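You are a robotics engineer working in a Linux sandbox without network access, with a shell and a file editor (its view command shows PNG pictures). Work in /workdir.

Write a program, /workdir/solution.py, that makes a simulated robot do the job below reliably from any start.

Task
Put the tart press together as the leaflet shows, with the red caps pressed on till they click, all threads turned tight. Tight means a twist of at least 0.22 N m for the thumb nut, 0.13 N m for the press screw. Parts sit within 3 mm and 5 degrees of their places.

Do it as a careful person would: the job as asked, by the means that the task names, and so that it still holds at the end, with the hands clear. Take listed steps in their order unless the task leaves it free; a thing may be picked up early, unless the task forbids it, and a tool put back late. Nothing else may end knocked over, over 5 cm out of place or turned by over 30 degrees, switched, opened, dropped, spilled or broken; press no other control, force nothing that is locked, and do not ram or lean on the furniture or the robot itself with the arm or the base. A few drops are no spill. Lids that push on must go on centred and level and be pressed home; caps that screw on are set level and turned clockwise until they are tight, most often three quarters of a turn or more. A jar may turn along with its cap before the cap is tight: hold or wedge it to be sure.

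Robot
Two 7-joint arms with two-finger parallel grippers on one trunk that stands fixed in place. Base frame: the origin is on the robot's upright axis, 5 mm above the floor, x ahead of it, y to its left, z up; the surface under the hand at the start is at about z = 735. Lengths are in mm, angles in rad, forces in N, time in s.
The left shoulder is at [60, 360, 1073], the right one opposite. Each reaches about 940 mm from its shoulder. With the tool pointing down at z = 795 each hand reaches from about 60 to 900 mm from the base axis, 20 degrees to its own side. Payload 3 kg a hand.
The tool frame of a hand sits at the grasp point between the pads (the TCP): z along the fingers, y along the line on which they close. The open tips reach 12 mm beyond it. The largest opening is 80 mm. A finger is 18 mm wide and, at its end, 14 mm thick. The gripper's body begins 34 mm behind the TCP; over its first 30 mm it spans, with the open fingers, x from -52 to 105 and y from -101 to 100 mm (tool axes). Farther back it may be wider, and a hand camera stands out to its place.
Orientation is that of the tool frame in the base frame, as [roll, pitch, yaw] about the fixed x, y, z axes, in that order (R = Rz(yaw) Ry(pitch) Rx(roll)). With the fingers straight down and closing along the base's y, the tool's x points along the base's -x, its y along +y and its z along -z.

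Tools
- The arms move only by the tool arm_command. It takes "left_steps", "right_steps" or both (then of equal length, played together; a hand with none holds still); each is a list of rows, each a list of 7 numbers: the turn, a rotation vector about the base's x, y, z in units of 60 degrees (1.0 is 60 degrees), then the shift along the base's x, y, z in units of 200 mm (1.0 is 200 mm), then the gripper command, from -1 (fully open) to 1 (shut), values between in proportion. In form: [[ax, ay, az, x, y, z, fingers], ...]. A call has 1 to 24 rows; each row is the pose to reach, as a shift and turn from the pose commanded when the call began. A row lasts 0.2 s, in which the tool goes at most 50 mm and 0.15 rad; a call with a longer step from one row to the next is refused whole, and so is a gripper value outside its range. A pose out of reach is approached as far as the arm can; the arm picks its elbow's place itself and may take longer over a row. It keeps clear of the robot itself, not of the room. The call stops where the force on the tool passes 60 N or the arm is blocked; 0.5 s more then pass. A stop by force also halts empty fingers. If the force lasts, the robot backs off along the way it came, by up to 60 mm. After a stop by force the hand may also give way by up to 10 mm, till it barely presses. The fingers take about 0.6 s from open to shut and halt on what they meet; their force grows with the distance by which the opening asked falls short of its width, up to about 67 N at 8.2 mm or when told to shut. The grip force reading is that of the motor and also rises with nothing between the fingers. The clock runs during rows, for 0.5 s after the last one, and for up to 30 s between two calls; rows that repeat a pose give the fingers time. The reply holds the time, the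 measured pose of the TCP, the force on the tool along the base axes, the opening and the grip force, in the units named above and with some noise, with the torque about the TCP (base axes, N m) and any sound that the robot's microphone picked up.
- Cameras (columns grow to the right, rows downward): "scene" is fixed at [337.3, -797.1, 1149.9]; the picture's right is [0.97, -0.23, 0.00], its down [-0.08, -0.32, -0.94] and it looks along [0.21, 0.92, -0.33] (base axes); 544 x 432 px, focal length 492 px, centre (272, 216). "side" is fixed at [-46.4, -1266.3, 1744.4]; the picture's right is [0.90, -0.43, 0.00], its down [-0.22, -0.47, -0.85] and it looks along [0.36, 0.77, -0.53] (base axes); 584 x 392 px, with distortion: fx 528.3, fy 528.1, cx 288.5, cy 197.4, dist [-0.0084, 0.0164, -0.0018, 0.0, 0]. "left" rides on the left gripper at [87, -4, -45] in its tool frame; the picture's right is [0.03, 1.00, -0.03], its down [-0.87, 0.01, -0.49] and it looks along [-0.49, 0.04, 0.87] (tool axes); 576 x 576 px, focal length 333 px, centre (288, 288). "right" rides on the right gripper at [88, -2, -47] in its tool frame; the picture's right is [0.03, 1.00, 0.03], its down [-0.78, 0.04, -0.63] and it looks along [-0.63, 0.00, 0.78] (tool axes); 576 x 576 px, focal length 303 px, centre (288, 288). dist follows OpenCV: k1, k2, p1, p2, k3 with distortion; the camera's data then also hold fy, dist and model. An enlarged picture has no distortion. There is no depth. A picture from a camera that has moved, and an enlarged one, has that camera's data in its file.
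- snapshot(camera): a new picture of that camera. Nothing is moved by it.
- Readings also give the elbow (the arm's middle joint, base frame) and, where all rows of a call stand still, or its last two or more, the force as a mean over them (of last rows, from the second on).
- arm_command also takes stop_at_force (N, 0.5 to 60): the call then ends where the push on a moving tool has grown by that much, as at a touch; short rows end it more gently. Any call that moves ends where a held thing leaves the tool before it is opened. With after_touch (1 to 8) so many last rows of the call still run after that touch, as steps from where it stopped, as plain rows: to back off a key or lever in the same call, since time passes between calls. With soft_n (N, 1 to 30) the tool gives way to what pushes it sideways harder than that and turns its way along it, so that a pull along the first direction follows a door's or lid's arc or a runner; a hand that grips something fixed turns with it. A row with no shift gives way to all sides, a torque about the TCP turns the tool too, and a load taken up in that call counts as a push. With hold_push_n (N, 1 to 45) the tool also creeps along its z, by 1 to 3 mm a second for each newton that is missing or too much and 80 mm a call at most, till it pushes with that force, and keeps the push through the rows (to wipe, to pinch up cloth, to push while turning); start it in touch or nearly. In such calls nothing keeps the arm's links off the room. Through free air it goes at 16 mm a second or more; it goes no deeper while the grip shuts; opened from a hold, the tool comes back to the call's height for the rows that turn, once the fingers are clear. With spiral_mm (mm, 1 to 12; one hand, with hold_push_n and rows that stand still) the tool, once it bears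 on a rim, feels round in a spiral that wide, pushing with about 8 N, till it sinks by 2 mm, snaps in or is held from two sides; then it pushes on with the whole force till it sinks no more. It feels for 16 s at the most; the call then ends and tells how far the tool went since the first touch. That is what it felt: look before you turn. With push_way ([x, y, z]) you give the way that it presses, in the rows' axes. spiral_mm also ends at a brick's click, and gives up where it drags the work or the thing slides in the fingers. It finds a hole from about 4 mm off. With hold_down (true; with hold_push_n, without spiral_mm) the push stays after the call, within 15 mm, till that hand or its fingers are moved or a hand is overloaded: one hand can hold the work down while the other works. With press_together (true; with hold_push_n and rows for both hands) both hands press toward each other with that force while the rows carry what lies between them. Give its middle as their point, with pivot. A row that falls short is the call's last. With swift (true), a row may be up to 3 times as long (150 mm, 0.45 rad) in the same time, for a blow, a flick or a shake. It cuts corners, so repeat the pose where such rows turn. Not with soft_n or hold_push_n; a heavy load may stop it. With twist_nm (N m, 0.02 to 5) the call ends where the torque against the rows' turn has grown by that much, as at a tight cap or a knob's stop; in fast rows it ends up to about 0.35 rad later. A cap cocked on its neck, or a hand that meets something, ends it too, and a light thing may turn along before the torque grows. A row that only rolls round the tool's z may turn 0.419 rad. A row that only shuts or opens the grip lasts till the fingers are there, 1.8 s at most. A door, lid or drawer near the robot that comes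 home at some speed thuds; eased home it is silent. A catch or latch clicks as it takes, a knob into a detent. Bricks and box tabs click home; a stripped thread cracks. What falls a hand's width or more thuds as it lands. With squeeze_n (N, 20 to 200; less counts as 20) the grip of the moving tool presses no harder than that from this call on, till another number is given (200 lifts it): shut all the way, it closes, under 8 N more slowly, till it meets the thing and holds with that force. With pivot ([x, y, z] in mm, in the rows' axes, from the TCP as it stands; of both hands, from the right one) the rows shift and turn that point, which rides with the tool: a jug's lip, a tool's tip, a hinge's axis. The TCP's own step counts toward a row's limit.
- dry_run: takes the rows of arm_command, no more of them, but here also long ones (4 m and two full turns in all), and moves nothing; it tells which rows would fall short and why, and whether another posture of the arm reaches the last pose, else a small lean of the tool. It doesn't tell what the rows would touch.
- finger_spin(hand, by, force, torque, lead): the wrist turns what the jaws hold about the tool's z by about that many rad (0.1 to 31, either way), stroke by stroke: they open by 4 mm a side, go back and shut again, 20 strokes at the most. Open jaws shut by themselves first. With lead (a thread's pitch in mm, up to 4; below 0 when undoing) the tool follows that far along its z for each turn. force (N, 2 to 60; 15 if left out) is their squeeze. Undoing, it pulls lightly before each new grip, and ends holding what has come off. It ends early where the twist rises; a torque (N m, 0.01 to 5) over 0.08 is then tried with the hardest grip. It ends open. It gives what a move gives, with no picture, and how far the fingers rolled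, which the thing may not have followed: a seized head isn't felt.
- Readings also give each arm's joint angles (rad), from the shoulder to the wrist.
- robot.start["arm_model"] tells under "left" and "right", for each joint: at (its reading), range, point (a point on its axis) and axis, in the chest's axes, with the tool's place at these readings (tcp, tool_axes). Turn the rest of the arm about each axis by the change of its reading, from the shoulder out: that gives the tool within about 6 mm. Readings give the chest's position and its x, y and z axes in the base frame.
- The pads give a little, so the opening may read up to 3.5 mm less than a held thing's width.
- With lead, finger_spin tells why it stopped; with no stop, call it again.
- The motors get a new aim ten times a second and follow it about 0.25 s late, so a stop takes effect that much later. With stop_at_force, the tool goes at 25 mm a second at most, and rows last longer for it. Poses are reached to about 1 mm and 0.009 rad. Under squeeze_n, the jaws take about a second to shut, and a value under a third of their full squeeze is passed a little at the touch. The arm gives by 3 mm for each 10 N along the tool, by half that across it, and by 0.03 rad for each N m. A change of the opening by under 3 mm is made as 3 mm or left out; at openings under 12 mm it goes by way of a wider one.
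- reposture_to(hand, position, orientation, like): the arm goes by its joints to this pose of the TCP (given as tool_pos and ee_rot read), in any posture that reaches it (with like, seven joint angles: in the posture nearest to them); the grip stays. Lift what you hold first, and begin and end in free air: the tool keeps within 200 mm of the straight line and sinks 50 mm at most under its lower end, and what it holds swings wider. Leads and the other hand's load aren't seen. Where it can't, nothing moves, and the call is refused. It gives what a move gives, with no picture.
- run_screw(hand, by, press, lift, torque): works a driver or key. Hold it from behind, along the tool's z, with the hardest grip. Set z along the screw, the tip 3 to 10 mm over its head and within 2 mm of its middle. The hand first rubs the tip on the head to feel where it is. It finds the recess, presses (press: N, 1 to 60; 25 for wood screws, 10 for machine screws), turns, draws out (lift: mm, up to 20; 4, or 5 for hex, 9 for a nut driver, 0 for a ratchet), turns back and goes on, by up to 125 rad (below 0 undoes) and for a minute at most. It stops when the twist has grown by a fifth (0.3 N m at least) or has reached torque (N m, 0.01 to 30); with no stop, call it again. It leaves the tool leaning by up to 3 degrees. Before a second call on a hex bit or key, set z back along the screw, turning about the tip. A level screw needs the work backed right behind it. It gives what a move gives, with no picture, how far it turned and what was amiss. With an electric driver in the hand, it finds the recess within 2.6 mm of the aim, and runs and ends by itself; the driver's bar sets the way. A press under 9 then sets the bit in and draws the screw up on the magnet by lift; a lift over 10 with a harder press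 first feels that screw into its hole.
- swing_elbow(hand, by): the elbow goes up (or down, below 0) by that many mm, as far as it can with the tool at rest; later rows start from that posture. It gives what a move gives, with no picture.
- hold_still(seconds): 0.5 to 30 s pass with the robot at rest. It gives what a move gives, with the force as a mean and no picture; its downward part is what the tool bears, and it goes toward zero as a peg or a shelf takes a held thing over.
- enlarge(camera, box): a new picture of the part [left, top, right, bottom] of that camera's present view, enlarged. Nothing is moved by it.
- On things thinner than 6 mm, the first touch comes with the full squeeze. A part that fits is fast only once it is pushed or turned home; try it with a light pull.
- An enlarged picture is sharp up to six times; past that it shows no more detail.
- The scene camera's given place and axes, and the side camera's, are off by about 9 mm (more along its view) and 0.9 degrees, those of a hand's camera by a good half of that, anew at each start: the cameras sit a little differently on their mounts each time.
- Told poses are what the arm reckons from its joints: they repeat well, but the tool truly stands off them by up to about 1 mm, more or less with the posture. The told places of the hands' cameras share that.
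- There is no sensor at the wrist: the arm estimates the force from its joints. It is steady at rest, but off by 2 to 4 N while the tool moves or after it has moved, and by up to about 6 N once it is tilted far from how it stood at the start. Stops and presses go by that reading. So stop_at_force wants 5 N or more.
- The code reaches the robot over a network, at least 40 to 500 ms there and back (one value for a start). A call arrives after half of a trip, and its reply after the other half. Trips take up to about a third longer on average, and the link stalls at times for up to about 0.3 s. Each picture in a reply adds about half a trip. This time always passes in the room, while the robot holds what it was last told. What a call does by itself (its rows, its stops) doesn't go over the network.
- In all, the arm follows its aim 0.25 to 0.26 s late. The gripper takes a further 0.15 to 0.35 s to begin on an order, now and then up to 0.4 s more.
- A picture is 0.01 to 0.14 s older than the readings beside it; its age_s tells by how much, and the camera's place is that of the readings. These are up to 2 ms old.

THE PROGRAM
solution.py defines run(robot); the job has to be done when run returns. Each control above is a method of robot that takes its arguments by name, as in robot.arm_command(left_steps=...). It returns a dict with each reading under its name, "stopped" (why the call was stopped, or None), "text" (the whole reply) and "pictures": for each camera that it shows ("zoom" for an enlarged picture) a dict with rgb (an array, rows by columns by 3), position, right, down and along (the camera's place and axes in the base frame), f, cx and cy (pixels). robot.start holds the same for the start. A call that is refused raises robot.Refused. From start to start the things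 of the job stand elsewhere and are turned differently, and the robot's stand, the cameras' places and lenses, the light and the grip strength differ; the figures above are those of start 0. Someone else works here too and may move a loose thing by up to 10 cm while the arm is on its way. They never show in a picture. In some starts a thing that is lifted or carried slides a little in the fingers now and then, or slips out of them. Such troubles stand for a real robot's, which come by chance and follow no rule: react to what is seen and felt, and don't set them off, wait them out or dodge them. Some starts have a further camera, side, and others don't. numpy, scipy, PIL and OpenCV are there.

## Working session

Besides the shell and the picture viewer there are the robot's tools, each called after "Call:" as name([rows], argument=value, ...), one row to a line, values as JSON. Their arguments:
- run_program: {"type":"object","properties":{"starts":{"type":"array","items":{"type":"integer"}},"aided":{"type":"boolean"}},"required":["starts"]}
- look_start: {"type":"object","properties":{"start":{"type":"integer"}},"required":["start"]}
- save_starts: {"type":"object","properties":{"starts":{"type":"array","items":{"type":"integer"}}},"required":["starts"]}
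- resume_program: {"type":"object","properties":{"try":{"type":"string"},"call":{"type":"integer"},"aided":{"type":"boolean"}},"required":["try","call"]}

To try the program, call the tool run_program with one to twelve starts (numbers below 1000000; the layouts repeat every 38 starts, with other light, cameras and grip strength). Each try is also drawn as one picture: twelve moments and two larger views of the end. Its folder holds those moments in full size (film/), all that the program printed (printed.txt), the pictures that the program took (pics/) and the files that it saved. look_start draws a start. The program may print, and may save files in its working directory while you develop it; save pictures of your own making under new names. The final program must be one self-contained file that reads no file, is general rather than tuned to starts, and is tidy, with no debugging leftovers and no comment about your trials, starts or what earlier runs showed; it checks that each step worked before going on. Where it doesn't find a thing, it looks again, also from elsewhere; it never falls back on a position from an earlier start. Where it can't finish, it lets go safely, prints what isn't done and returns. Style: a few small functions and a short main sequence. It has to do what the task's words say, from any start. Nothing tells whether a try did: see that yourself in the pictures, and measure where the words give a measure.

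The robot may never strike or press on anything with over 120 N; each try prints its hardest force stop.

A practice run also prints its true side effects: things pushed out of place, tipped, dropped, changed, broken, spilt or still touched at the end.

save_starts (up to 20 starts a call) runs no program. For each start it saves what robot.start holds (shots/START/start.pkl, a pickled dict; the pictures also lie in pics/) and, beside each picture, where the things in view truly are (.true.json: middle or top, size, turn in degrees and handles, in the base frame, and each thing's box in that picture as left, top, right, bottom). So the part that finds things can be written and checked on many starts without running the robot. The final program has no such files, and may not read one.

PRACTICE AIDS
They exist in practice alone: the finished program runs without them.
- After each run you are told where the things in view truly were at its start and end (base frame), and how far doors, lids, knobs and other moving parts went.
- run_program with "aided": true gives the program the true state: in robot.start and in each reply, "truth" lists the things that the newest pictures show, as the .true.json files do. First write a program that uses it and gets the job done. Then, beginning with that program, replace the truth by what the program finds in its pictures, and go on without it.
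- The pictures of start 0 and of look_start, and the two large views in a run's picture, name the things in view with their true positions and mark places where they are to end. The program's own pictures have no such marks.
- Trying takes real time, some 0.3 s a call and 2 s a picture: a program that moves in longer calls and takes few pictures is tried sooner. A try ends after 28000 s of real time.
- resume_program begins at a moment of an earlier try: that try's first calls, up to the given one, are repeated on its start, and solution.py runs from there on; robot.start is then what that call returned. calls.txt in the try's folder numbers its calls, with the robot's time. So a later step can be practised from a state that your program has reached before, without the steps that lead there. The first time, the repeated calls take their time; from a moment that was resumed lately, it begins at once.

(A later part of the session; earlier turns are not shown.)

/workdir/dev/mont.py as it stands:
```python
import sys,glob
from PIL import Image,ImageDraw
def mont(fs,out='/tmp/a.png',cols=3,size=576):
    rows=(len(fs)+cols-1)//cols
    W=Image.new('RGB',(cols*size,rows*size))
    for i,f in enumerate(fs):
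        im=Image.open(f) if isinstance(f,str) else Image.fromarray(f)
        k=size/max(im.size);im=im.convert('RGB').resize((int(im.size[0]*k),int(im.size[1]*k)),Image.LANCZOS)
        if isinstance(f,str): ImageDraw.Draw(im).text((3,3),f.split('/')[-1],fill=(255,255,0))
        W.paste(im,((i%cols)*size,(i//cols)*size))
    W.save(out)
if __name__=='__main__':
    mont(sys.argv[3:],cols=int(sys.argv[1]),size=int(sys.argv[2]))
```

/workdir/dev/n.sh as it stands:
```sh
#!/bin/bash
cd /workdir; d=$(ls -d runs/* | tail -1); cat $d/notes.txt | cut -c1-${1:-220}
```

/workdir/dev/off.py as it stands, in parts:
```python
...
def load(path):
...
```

```bash
cd /workdir; dev/n.sh 450
```

```text
712    * finger_spin {'fingers rolled': 0.209, 'strokes': 2}
712 spin 1799.80 the twist at the wrist rose to the torque asked for [0.42 -0.06 -0.21] -1.97 0.209|strokes: 2|stopped: the twist at the wrist rose to the torque asked for
716 seen [-1.21 -0.09 3.15] 0.92 0.56
718    * finger_spin {'fingers rolled': 0.035, 'strokes': 2}
718 spin 1825.10 the twist at the wrist rose to the torque asked for [0.11 0.04 -0.10] -2.08 0.035|strokes: 2|stopped: the twist at the wrist rose to the torque asked for
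722 seen [-1.18 -0.07 2.56] 0.90 0.59
724    * finger_spin {'fingers rolled': 0.035, 'strokes': 2}
724 spin 1850.90 the twist at the wrist rose to the torque asked for [-0.08 0.14 -0.10] -2.08 0.035|strokes: 2|stopped: the twist at the wrist rose to the torque asked for
728 seen [-1.17 -0.05 2.98] 0.88 0.57
730  t 0.08 -9.11 0.21 43.70
731  t 0.16 -0.11 0.13 42.80
732  t 0.24 -28.11 0.73 43.00
733  t 0.32 -24.11 0.76 43.70
734  t 0.40 -22.11 0.67 44.10
735  t 0.48 -19.11 0.62 44.10
736  t 0.56 -16.11 0.44 43.90
737  t 0.64 -4.10 0.30 43.00
738  t 0.72 -18.10 0.53 42.80
739  t 0.80 -28.11 0.77 43.30
740  t 0.88 -22.11 0.70 43.90
741  t 0.96 -17.11 0.49 44.10
744 seen [-1.15 -0.04 2.93] 0.87 0.58
746  t 0.08 -46.11 1.26 43.00
747  t 0.16 -28.11 0.82 42.40
748    move right [-0.33 0.14 -0.10] [0.65 1.98 -58.11] [-0.80 0.60 0.30]
748  t 0.24 0.00 1.70 42.20
749  t 0.32 -5.11 2.10 43.00
750  t 0.40 -3.11 1.83 43.50
751  t 0.48 9.89 1.59 43.30
752  t 0.56 21.89 1.47 42.80
753  t 0.64 25.89 1.03 42.40
754  t 0.72 -4.11 1.81 42.40
755  t 0.80 -21.11 2.47 42.80
756  t 0.88 -5.11 2.05 43.30
757  t 0.96 2.89 1.76 43.50
758    move right [0.17 0.01 0.20] [0.68 -2.98 59.89] [-1.30 -1.60 0.80]
760 seen [-1.13 -0.03 2.73] 0.86 0.55
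760 == end sim 1911.10 real 274.58
```

```bash
cd /workdir
cat dev/src/f_find.py | sed -n 1,200p; cat > /tmp/z.py <<'E'
import sys; sys.path.insert(0,'/workdir/dev')
from off import *
V,_,_=load('/workdir/runs/023_start0/log.pkl'); W,_,_=load('/workdir/runs/025_start0/log.pkl'); X,_,_=load('/workdir/runs/024_start0/log.pkl')
ims=[v.rgb[190:450,180:440] for v in V if v.tag in(622,628)]+[X[1].rgb[120:350,190:420],W[2].rgb[200:460,180:440]]
mont(ims,cols=4,size=480)
E
python3 /tmp/z.py
```

```text
WORK_AREA = (280, -620), (990, 640)
COLOURS = {"grey": (5.1, -0.05, -0.1), "dark": (4.05, -0.05, 0), "black": (3.55, -0.05, -0.05), "brass": (4.6, 0.2, 0.9),
           "red": (4.4, 1.1, 0.1), "blue": (4.6, -0.85, -0.6), "green": (4.45, -0.9, 0.05), "wood": (4.5, 0.3, 0.4)}
TABLE_LIGHT = 4.9
TO_HUES = np.array([[1 / 3, 1 / 3, 1 / 3], [1, -1, 0], [0, 1, -1]]).T     # from the logarithms of red, green, blue


def best(things):
    return max(things, key=lambda thing: thing.score)


def nearest_views(views, points, count=3):
    showing = [view for view in views if view.shows(view.project(points)).mean() > 0.7]
    return sorted(showing, key=lambda view: norm(view.camera[:3, 3] - points.mean(0)))[:count]


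def colour_miss(thing, views, colour):
    points = (thing.cloud * 0.85 + thing.middle * 0.15)[None]
    seen = np.median([np.median(sample(view.image, view.project(points))[0], 0) for view in views], 0)
    return max(norm(seen @ TO_HUES - COLOURS[colour]) - 0.4, 0)


def judged(thing, views, colour, doubt, reaches=(3, 2, 1)):
    """The thing refined on its nearest views; its edges and colour add to its score."""
    views = nearest_views(views, thing.cloud)
    if not views:
        return thing
    seen = best(refine(thing.put(thing.pose @ yawed(roll)), views, doubt, reaches) for roll in thing.shape.rolls)
    seen.score += thing.score - 0.5 * colour_miss(seen, views, colour)
    return seen


def find_standing(edges, name, shape, rim, colour, count=6):
    turns, step = (np.arange(0, np.pi, 0.035), 2) if shape.boxes else ((0,), 1)
    for pose, merit in edges.matches(shape, rim, 0, count, turns, step):
        yield judged(Thing(name, shape, pose, merit), edges.views, colour, (3, 3, 0, 0, 0, 0.05 * bool(shape.boxes)))


def resting_poses(shape):
    """The ways in which a turned part can lie, with its middle over the origin."""
    form, middle = shape.turned[0][1], (0, shape.cloud[:, 2].mean())
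    hull = ConvexHull(np.vstack([form, form * (-1, 1)]))
    for (a, b), (x, z, offset) in zip(hull.points[hull.simplices], hull.equations):
        if (a - middle) @ (b - a) < 0 < (b - middle) @ (b - a) and x > -1e-6 and z > -0.99:
            pose = rise(-offset) @ pitched(np.arctan2(x, -z))
            yield frame((-apply(pose, shape.cloud)[:, 0].mean(), 0, 0)) @ pose


def coloured_spots(edges, colour, height, known, taken, count):
    """The places at that height that look most like the colour, where no known thing is in the way."""
    cells, miss, seen = edges.cells(height)[::3, ::3], 0.5, 0.2
    for view in edges.views:
        pixels = view.project(cells)
        shown, hues = sample(view.clear_of(known), pixels), sample(view.image, pixels) @ TO_HUES
        if shown.any():
            hues[..., 0] += TABLE_LIGHT - np.median(hues[shown > 0, 0])
            miss, seen = miss + shown * norm(hues - COLOURS[colour], axis=2), seen + shown
    miss = ndimage.gaussian_filter(miss / seen, 1.2)
    miss[taken(cells)] = np.inf
    spots = np.argwhere(miss == ndimage.minimum_filter(miss, 15))
    return [cells[spot] for spot in sorted(map(tuple, spots), key=lambda spot: miss[spot])[:count]]


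def find_lying(edges, name, shape, colour, known, taken):
    """A turned part on its side or head, sought at the unexplained spots of its colour."""
    for spot in coloured_spots(edges, colour, 0.9 * min(shape.radius, shape.height), known, taken, 6):
        views, shifts = nearest_views(edges.views, spot[None]), level_shifts(24, 3)
        for rest in resting_poses(shape):
            poses = [frame((*spot[:2], edges.level), (0, 0, turn)) @ rest
                     for turn in np.arange(0, 6.28 if rest[2, 2] > -0.99 else 0.1, 0.262)]
            things = [best_shift(Thing(name, shape, pose), views, shifts, 2.5, fill=1) for pose in poses]
            for thing in sorted(things, key=lambda thing: 0.3 * taken(thing.cloud).mean() - thing.score)[:2]:
                yield judged(thing, views, colour, (3, 3, 0.1, 0.002, 0.002, 0.3), (4, 3, 2, 1))


def find_block(edges, scale, taken):
    shapes = [Shape(boxes=[((-32, -wide, 0), (32, wide, high))], scale=scale) for wide, high in ((32, 40), (20, 64))]
    return pick_out([block for shape in shapes for block in find_standing(edges, "block", shape, shape.height, "wood", 20)
                     if block.at[0] > 380 and not taken(block.at) and block.score > 0.3], ["block"])


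def find_dishes(edges, taken, height=22):
    """Points that cover the dishes and other wide, low things."""
    cells, rims = edges.cells(height), norm(edges.at(height - 2), axis=2) > 0.45
    rims[rims] = ~taken(cells[rims])
    labels, count = ndimage.label(ndimage.maximum_filter(rims, 9))
    for label in range(1, count + 1):
        rim = np.argwhere(rims & (labels == label))
        if len(rim) > 150 and np.linalg.eigvalsh(np.cov(rim.T))[0] > 120 and rim[:, 0].mean() > 100:
            cover = cv2.fillConvexPoly(np.zeros(rims.shape, "u1"), cv2.convexHull(rim[:, ::-1].astype("i4")), 1)
            yield np.vstack([cells[tuple(rim[::3].T)], cells[::8, ::8][cover[::8, ::8] > 0]])


def find_leaflet(edges, scale):
    foot, card = (Shape(boxes=[((0, -212, low), (0.5, 212, high))], scale=scale) for low, high in ((-5, 0), (0, 307)))
    found = []
    for pose, merit in edges.matches(foot, 0, 2, 25, np.arange(-0.3, 0.3, 0.015), 2):
        pose = pose @ pitched(0.553)
        views = nearest_views(edges.views, apply(pose, card.cloud), 4)
        found.append(best_shift(Thing("leaflet", card, pose), views, spread(-60, 60, 2)[:, None] * pose[:3, 1], 3))
        found[-1].score += merit
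    return best(found)


def find_wall(views, table):
    """The pose of the table's left edge, where the wall rises; y points into the wall."""
    edges = EdgeMap(views, table, (330, 400), (930, 850))
    return edges.matches(Shape(boxes=[((-280, 0, -5), (280, 0.5, 0))]), 0, 0, 1, np.arange(-0.2, 0.2, 0.01), 2)[0][0]


def overlap(one, other):
    """The share of one thing's top view that lies in the other's."""
    return np.mean(cKDTree(other.cloud[:, :2]).query(one.cloud[:, :2])[0] < 4)


def pick_out(found, names):
    """The best of the things found, bars first: one for each name, no two in one place."""
    names, chosen = list(names), []
    for thing in sorted(found, key=lambda thing: (not thing.shape.boxes, -thing.score)):
        if thing.name in names and all(max(overlap(thing, other), overlap(other, thing)) < 0.4 for other in chosen):
            names.remove(thing.name)
            chosen.append(thing)
    return chosen
```

View /tmp/a.png

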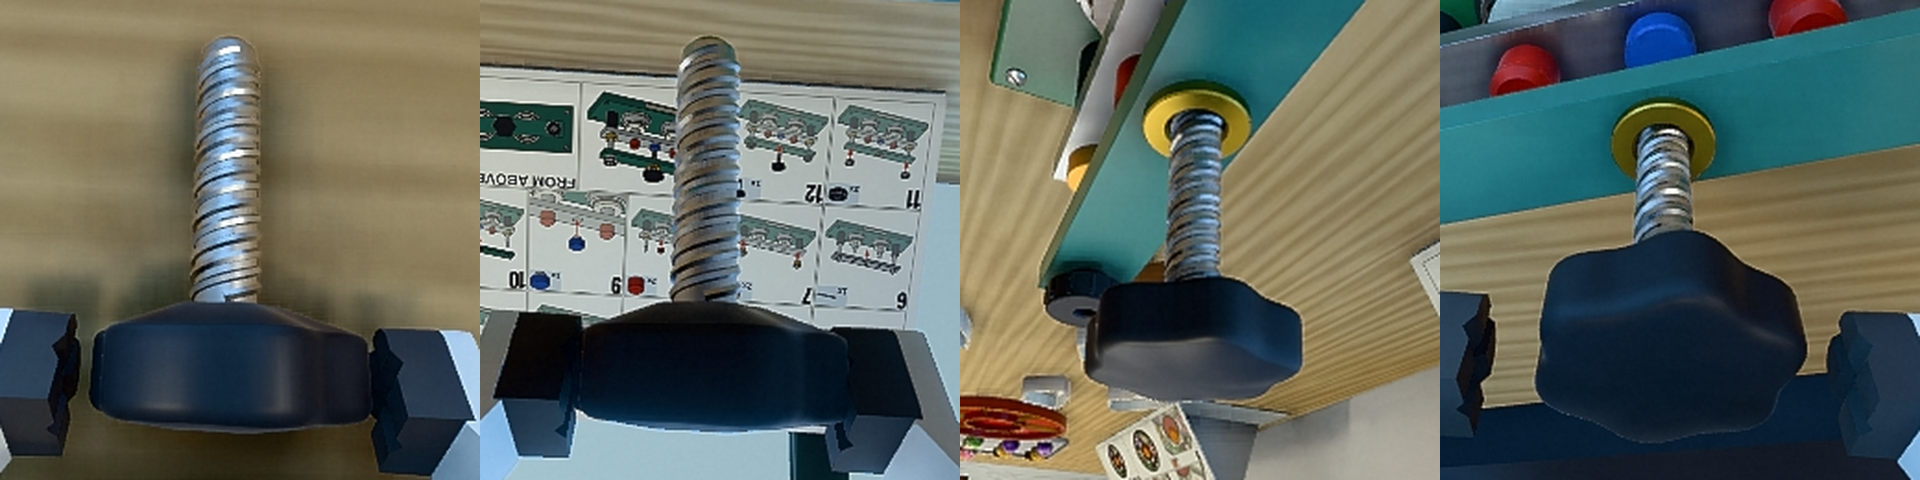

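```bash
cd /workdir; cat dev/src/h_calib.py; cat dev/src/d_search.py; cat dev/tplan.py; grep -n "spin\|down" runs/023_start0/notes.txt | head -20 | cut -c1-250
```

```text
PADS = Shape(boxes=[((-8.5, y, -5.4), (8.5, y + 9.2, 11.2)) for y in (40, -49.2)])
SURVEY = [(560, 300, 0), (760, 300, 0), (740, 50, 0), (600, 50, -1.57), (560, 50, 0), (360, 50, 0), (360, 320, 0)]


def look_from(arm, poses):
    for pose in poses:
        arm.swing(pose)
        arm.open(80)
        yield arm.look()


def survey(arm, shift=0):
    return list(look_from(arm, [downward((x + shift, y * arm.sign, 1080), yaw * arm.sign) for x, y, yaw in SURVEY]))


def calibrate(arm, views):
    """Set the arm's camera mount from its open pads and the base. Returns the base's x, y, z, yaw and scale."""
    def pads(numbers):
        arm.mount = frame(numbers[:3], numbers[3:6])
        return [(bare, PADS, bare.hand)] * 3

    def pads_and_base(numbers):
        pose = frame(numbers[6:9], (0, 0, numbers[9])) @ np.diag([*[numbers[10]] * 3, 1])
        return pads(numbers) + [(view, SHAPES["base"], pose) for view in views]

    bare, camera = deepcopy(views[0], {id(arm): arm}), views[0].told[:3, :3]
    bare.image = np.mean([view.image for view in views], 0)
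    shifts = grid(spread(-12, 12, 1.5), spread(-12, 12, 1.5), spread(-24, 24, 2)).reshape(-1, 3)
    seen = best_shift(Thing("pads", PADS, bare.hand), [bare], shifts @ camera.T)
    mount = fit(pads, [*(bare.hand[:3, 3] - seen.at) @ camera, 0, 0, 0], (2, 1.5, 1, 0.6), [10] * 3 + [1e-6] * 3)
    pads(mount)
    edges = EdgeMap([view.mask_hand() for view in views], 740, (380, -350), (850, 450))
    pose, _ = max((match for scale in (0.94, 0.99) for foot in range(0, 37, 6) for match in
                   edges.matches(SHAPES["base"].scaled(scale), 7 * scale, foot, 1, np.arange(0, np.pi, 0.06), 3)),
                  key=lambda match: match[1])
    doubt = [3] * 3 + [0.005] * 3 + [10] * 3 + [0.1, 0.02]
    numbers = fit(pads_and_base, [*mount, *pose[:3, 3], turn_of(pose)[2], 0.965], (10, 8, 6, 4, 3, 2, 1.5, 1), doubt)
    note('cal', arm.side, numbers[:3], numbers[3:6] * 1000, numbers[6:9], numbers[9:] * 1000)  # dev
    over = [downward(numbers[6:9] + (0, 0, 190), -yaw * arm.sign) for yaw in (0, 1.57, 3.14)]
    views = [view.mask_hand() for view in look_from(arm, over)]
    numbers = fit(pads_and_base, numbers, (2, 1.5, 1, 0.7, 0.5), doubt)
    note('cal', arm.side, numbers[:3], numbers[3:6] * 1000, numbers[6:9], numbers[9:] * 1000)  # dev
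    pads(numbers)
    return numbers[6:]


# ---------------------------------------------------------------- finding things

class EdgeMap:
    """The level edges on which several views agree, as seen from above at 1 mm a cell."""

    def __init__(self, views, level, low, high):
        self.views, self.level, self.low = views, level, np.array(low, float)
        self.size = tuple(np.subtract(high, low).astype(int))
        self.layers = []
        cells = self.cells(0, 100).astype("f4")
        for view in views:
            eye, pixels = view.camera[:3, 3], view.project(cells)
            coarse = np.maximum(norm(cells - eye.astype("f4"), axis=2) / view.f, 1).astype("f4")
            image = sample(view.image, pixels)
            dx, dy = (cv2.Sobel(image, -1, *order, scale=1 / 8) for order in ((0, 1), (1, 0)))
            xx, yy, xy = (cv2.transform(a * b, np.ones((1, 3))) for a, b in ((dx, dx), (dy, dy), (dx, dy)))
            weight = sample(view.open, pixels) / coarse ** 2
            gain = weight / (cv2.dilate(xx + yy, np.ones((3, 3))) + (0.1 / coarse) ** 2)
            self.layers.append((eye, np.dstack([(xx - yy) * gain, 2 * xy * gain, weight]).astype("f2")))

    def cells(self, height, margin=0):
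        return grid(*(np.arange(-margin, n + margin) + a for a, n in zip(self.low, self.size)), [self.level + height])[:, :, 0]

    def at(self, height):
        """Edges at that height over the level: cosine and sine of twice the normal's angle."""
        total = 0
        for eye, layer in self.layers:
            zoom = (eye[2] - self.level) / (eye[2] - self.level - height)
            row, column = (eye[:2] - self.low) * (1 - zoom) + 100
            total = total + cv2.warpAffine(layer.astype("f4"), np.array([[zoom, 0, column], [0, zoom, row]]), self.size[::-1],
                                           flags=cv2.INTER_LINEAR | cv2.WARP_INVERSE_MAP)
        return total[..., :2] / (total[..., 2:] + 0.1)

    def matches(self, shape, rim, foot, count, turns=(0,), step=1):
        """The poses, with the shape's origin at height foot, whose creases at its rim fit best."""
        field = cv2.GaussianBlur(self.at(foot + rim), (0, 0), 0.6 * step)[::step, ::step]
        points, tangents = (np.vstack(column) for column in zip(*shape.creases))
        on_rim = abs(points[:, 2] - rim) < 0.3
        points, tangents = points[on_rim] / step, tangents[on_rim]
        half = int(norm(points[:, :2], axis=1).max()) + 2
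        best, best_turn = np.zeros((2, *field.shape[:2]), "f4")
        for turn in turns:
            kernel = np.zeros((2 * half + 1, 2 * half + 1, 2), "f4")
            twice = 2 * (np.arctan2(tangents[:, 1], tangents[:, 0]) + turn)
            cells = np.rint(apply(yawed(turn), points)[:, :2] + half).astype(int)
            np.add.at(kernel, tuple(cells.T), -np.c_[np.cos(twice), np.sin(twice)] / len(points))
            merit = sum(cv2.filter2D(field[..., k], -1, kernel[..., k], borderType=0) for k in (0, 1))
            best_turn[merit > best] = turn
            best = np.maximum(best, merit)
        peaks = np.argwhere((best == ndimage.maximum_filter(best, 9)) & (best > 0.08))
        peaks = sorted(map(tuple, peaks), key=lambda cell: -best[cell])[:count]
        return [(frame((*(self.low + np.multiply(cell, step)), self.level + foot), (0, 0, best_turn[cell])), best[cell])
                for cell in peaks]


exec(open('/workdir/dev/off.py').read())
def note(*a): pass
for a in sys.argv[1:]:
    sc=scene_of(int(a)) if a.isdigit() else restore(a); t0=time.time()
    out=[f'{a}:']
    for name in KINDS:
        for k in range(8):
            if not sc.free_seats(name): break
            try: j=next_job(sc,name)
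            except Trouble as e: j=None
            if j is None or k==7:
                out.append(f'{name}:NONE'); part=[p for p in sc.loose if p.name==name][0]; j=Job('mount',0,None,part,0,None,sc.base.pose)
            if j.action=='mount':
                x=min(sc.free_seats(name),key=lambda x:norm((sc.seat(name,x)-j.leave)[:2,3]))
                if j.cost>7.5: out.append(f'{name}:c{j.cost:.0f}')
                sc.loose.remove(j.part); sc.placed.append(Thing(name,sc.shapes[name],inv(sc.base.pose)@sc.seat(name,x)))
            else:
                g=inv(j.part.pose)@j.take
                out.append(f"{j.part.name[:3]}{'' if j.part.name==name else '!'}:{j.action}("+(f'{g[0,3]:.0f},' if j.part.shape.boxes else '')+f"{np.arccos(-j.take[2,2].clip(-1,1)):.1f},c{j.cost:.0f})")
                j.part.pose=j.leave@inv(g)
    print(' '.join(out),f'{time.time()-t0:.0f}s',flush=True)
13:561   set down True [1.02 0.65 1.19]
25:579   down True [-0.24 -0.09 8.02] 0 [-1.10 0.60 1.00]
27:580    * finger_spin {'fingers rolled': 17.104, 'strokes': 6}
28:580   spin None [-0.74 -0.49 4.72] [-0.02 -0.01 1.39] [0.39 0.02 -0.24] 17.104|strokes: 6
30:583    * finger_spin {'fingers rolled': 16.93, 'strokes': 6}
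31:583   spin None [-0.54 -0.49 1.62] [-0.00 -0.00 1.23] [0.16 -0.11 -0.18] 16.93|strokes: 6
33:586    * finger_spin {'fingers rolled': 3.002, 'strokes': 2}
34:586   spin None [-0.84 -0.19 1.32] [-0.01 -0.00 0.91] [0.03 0.12 -0.14] 3.002|strokes: 2
36:589    * finger_spin {'fingers rolled': 3.002, 'strokes': 2}
37:589   spin None [-0.74 0.01 0.72] [-0.00 -0.00 0.91] [0.04 -0.07 -0.11] 3.002|strokes: 2
39:592    * finger_spin {'fingers rolled': 3.002, 'strokes': 2}
40:592   spin None [-0.54 -0.29 0.22] [-0.01 -0.00 0.90] [-0.12 0.10 -0.08] 3.002|strokes: 2
52:612   set down True [-0.09 -0.18 1.23]
64:630   down True [1.06 -0.03 41.75] 0 [1.70 -0.10 1.50]
```

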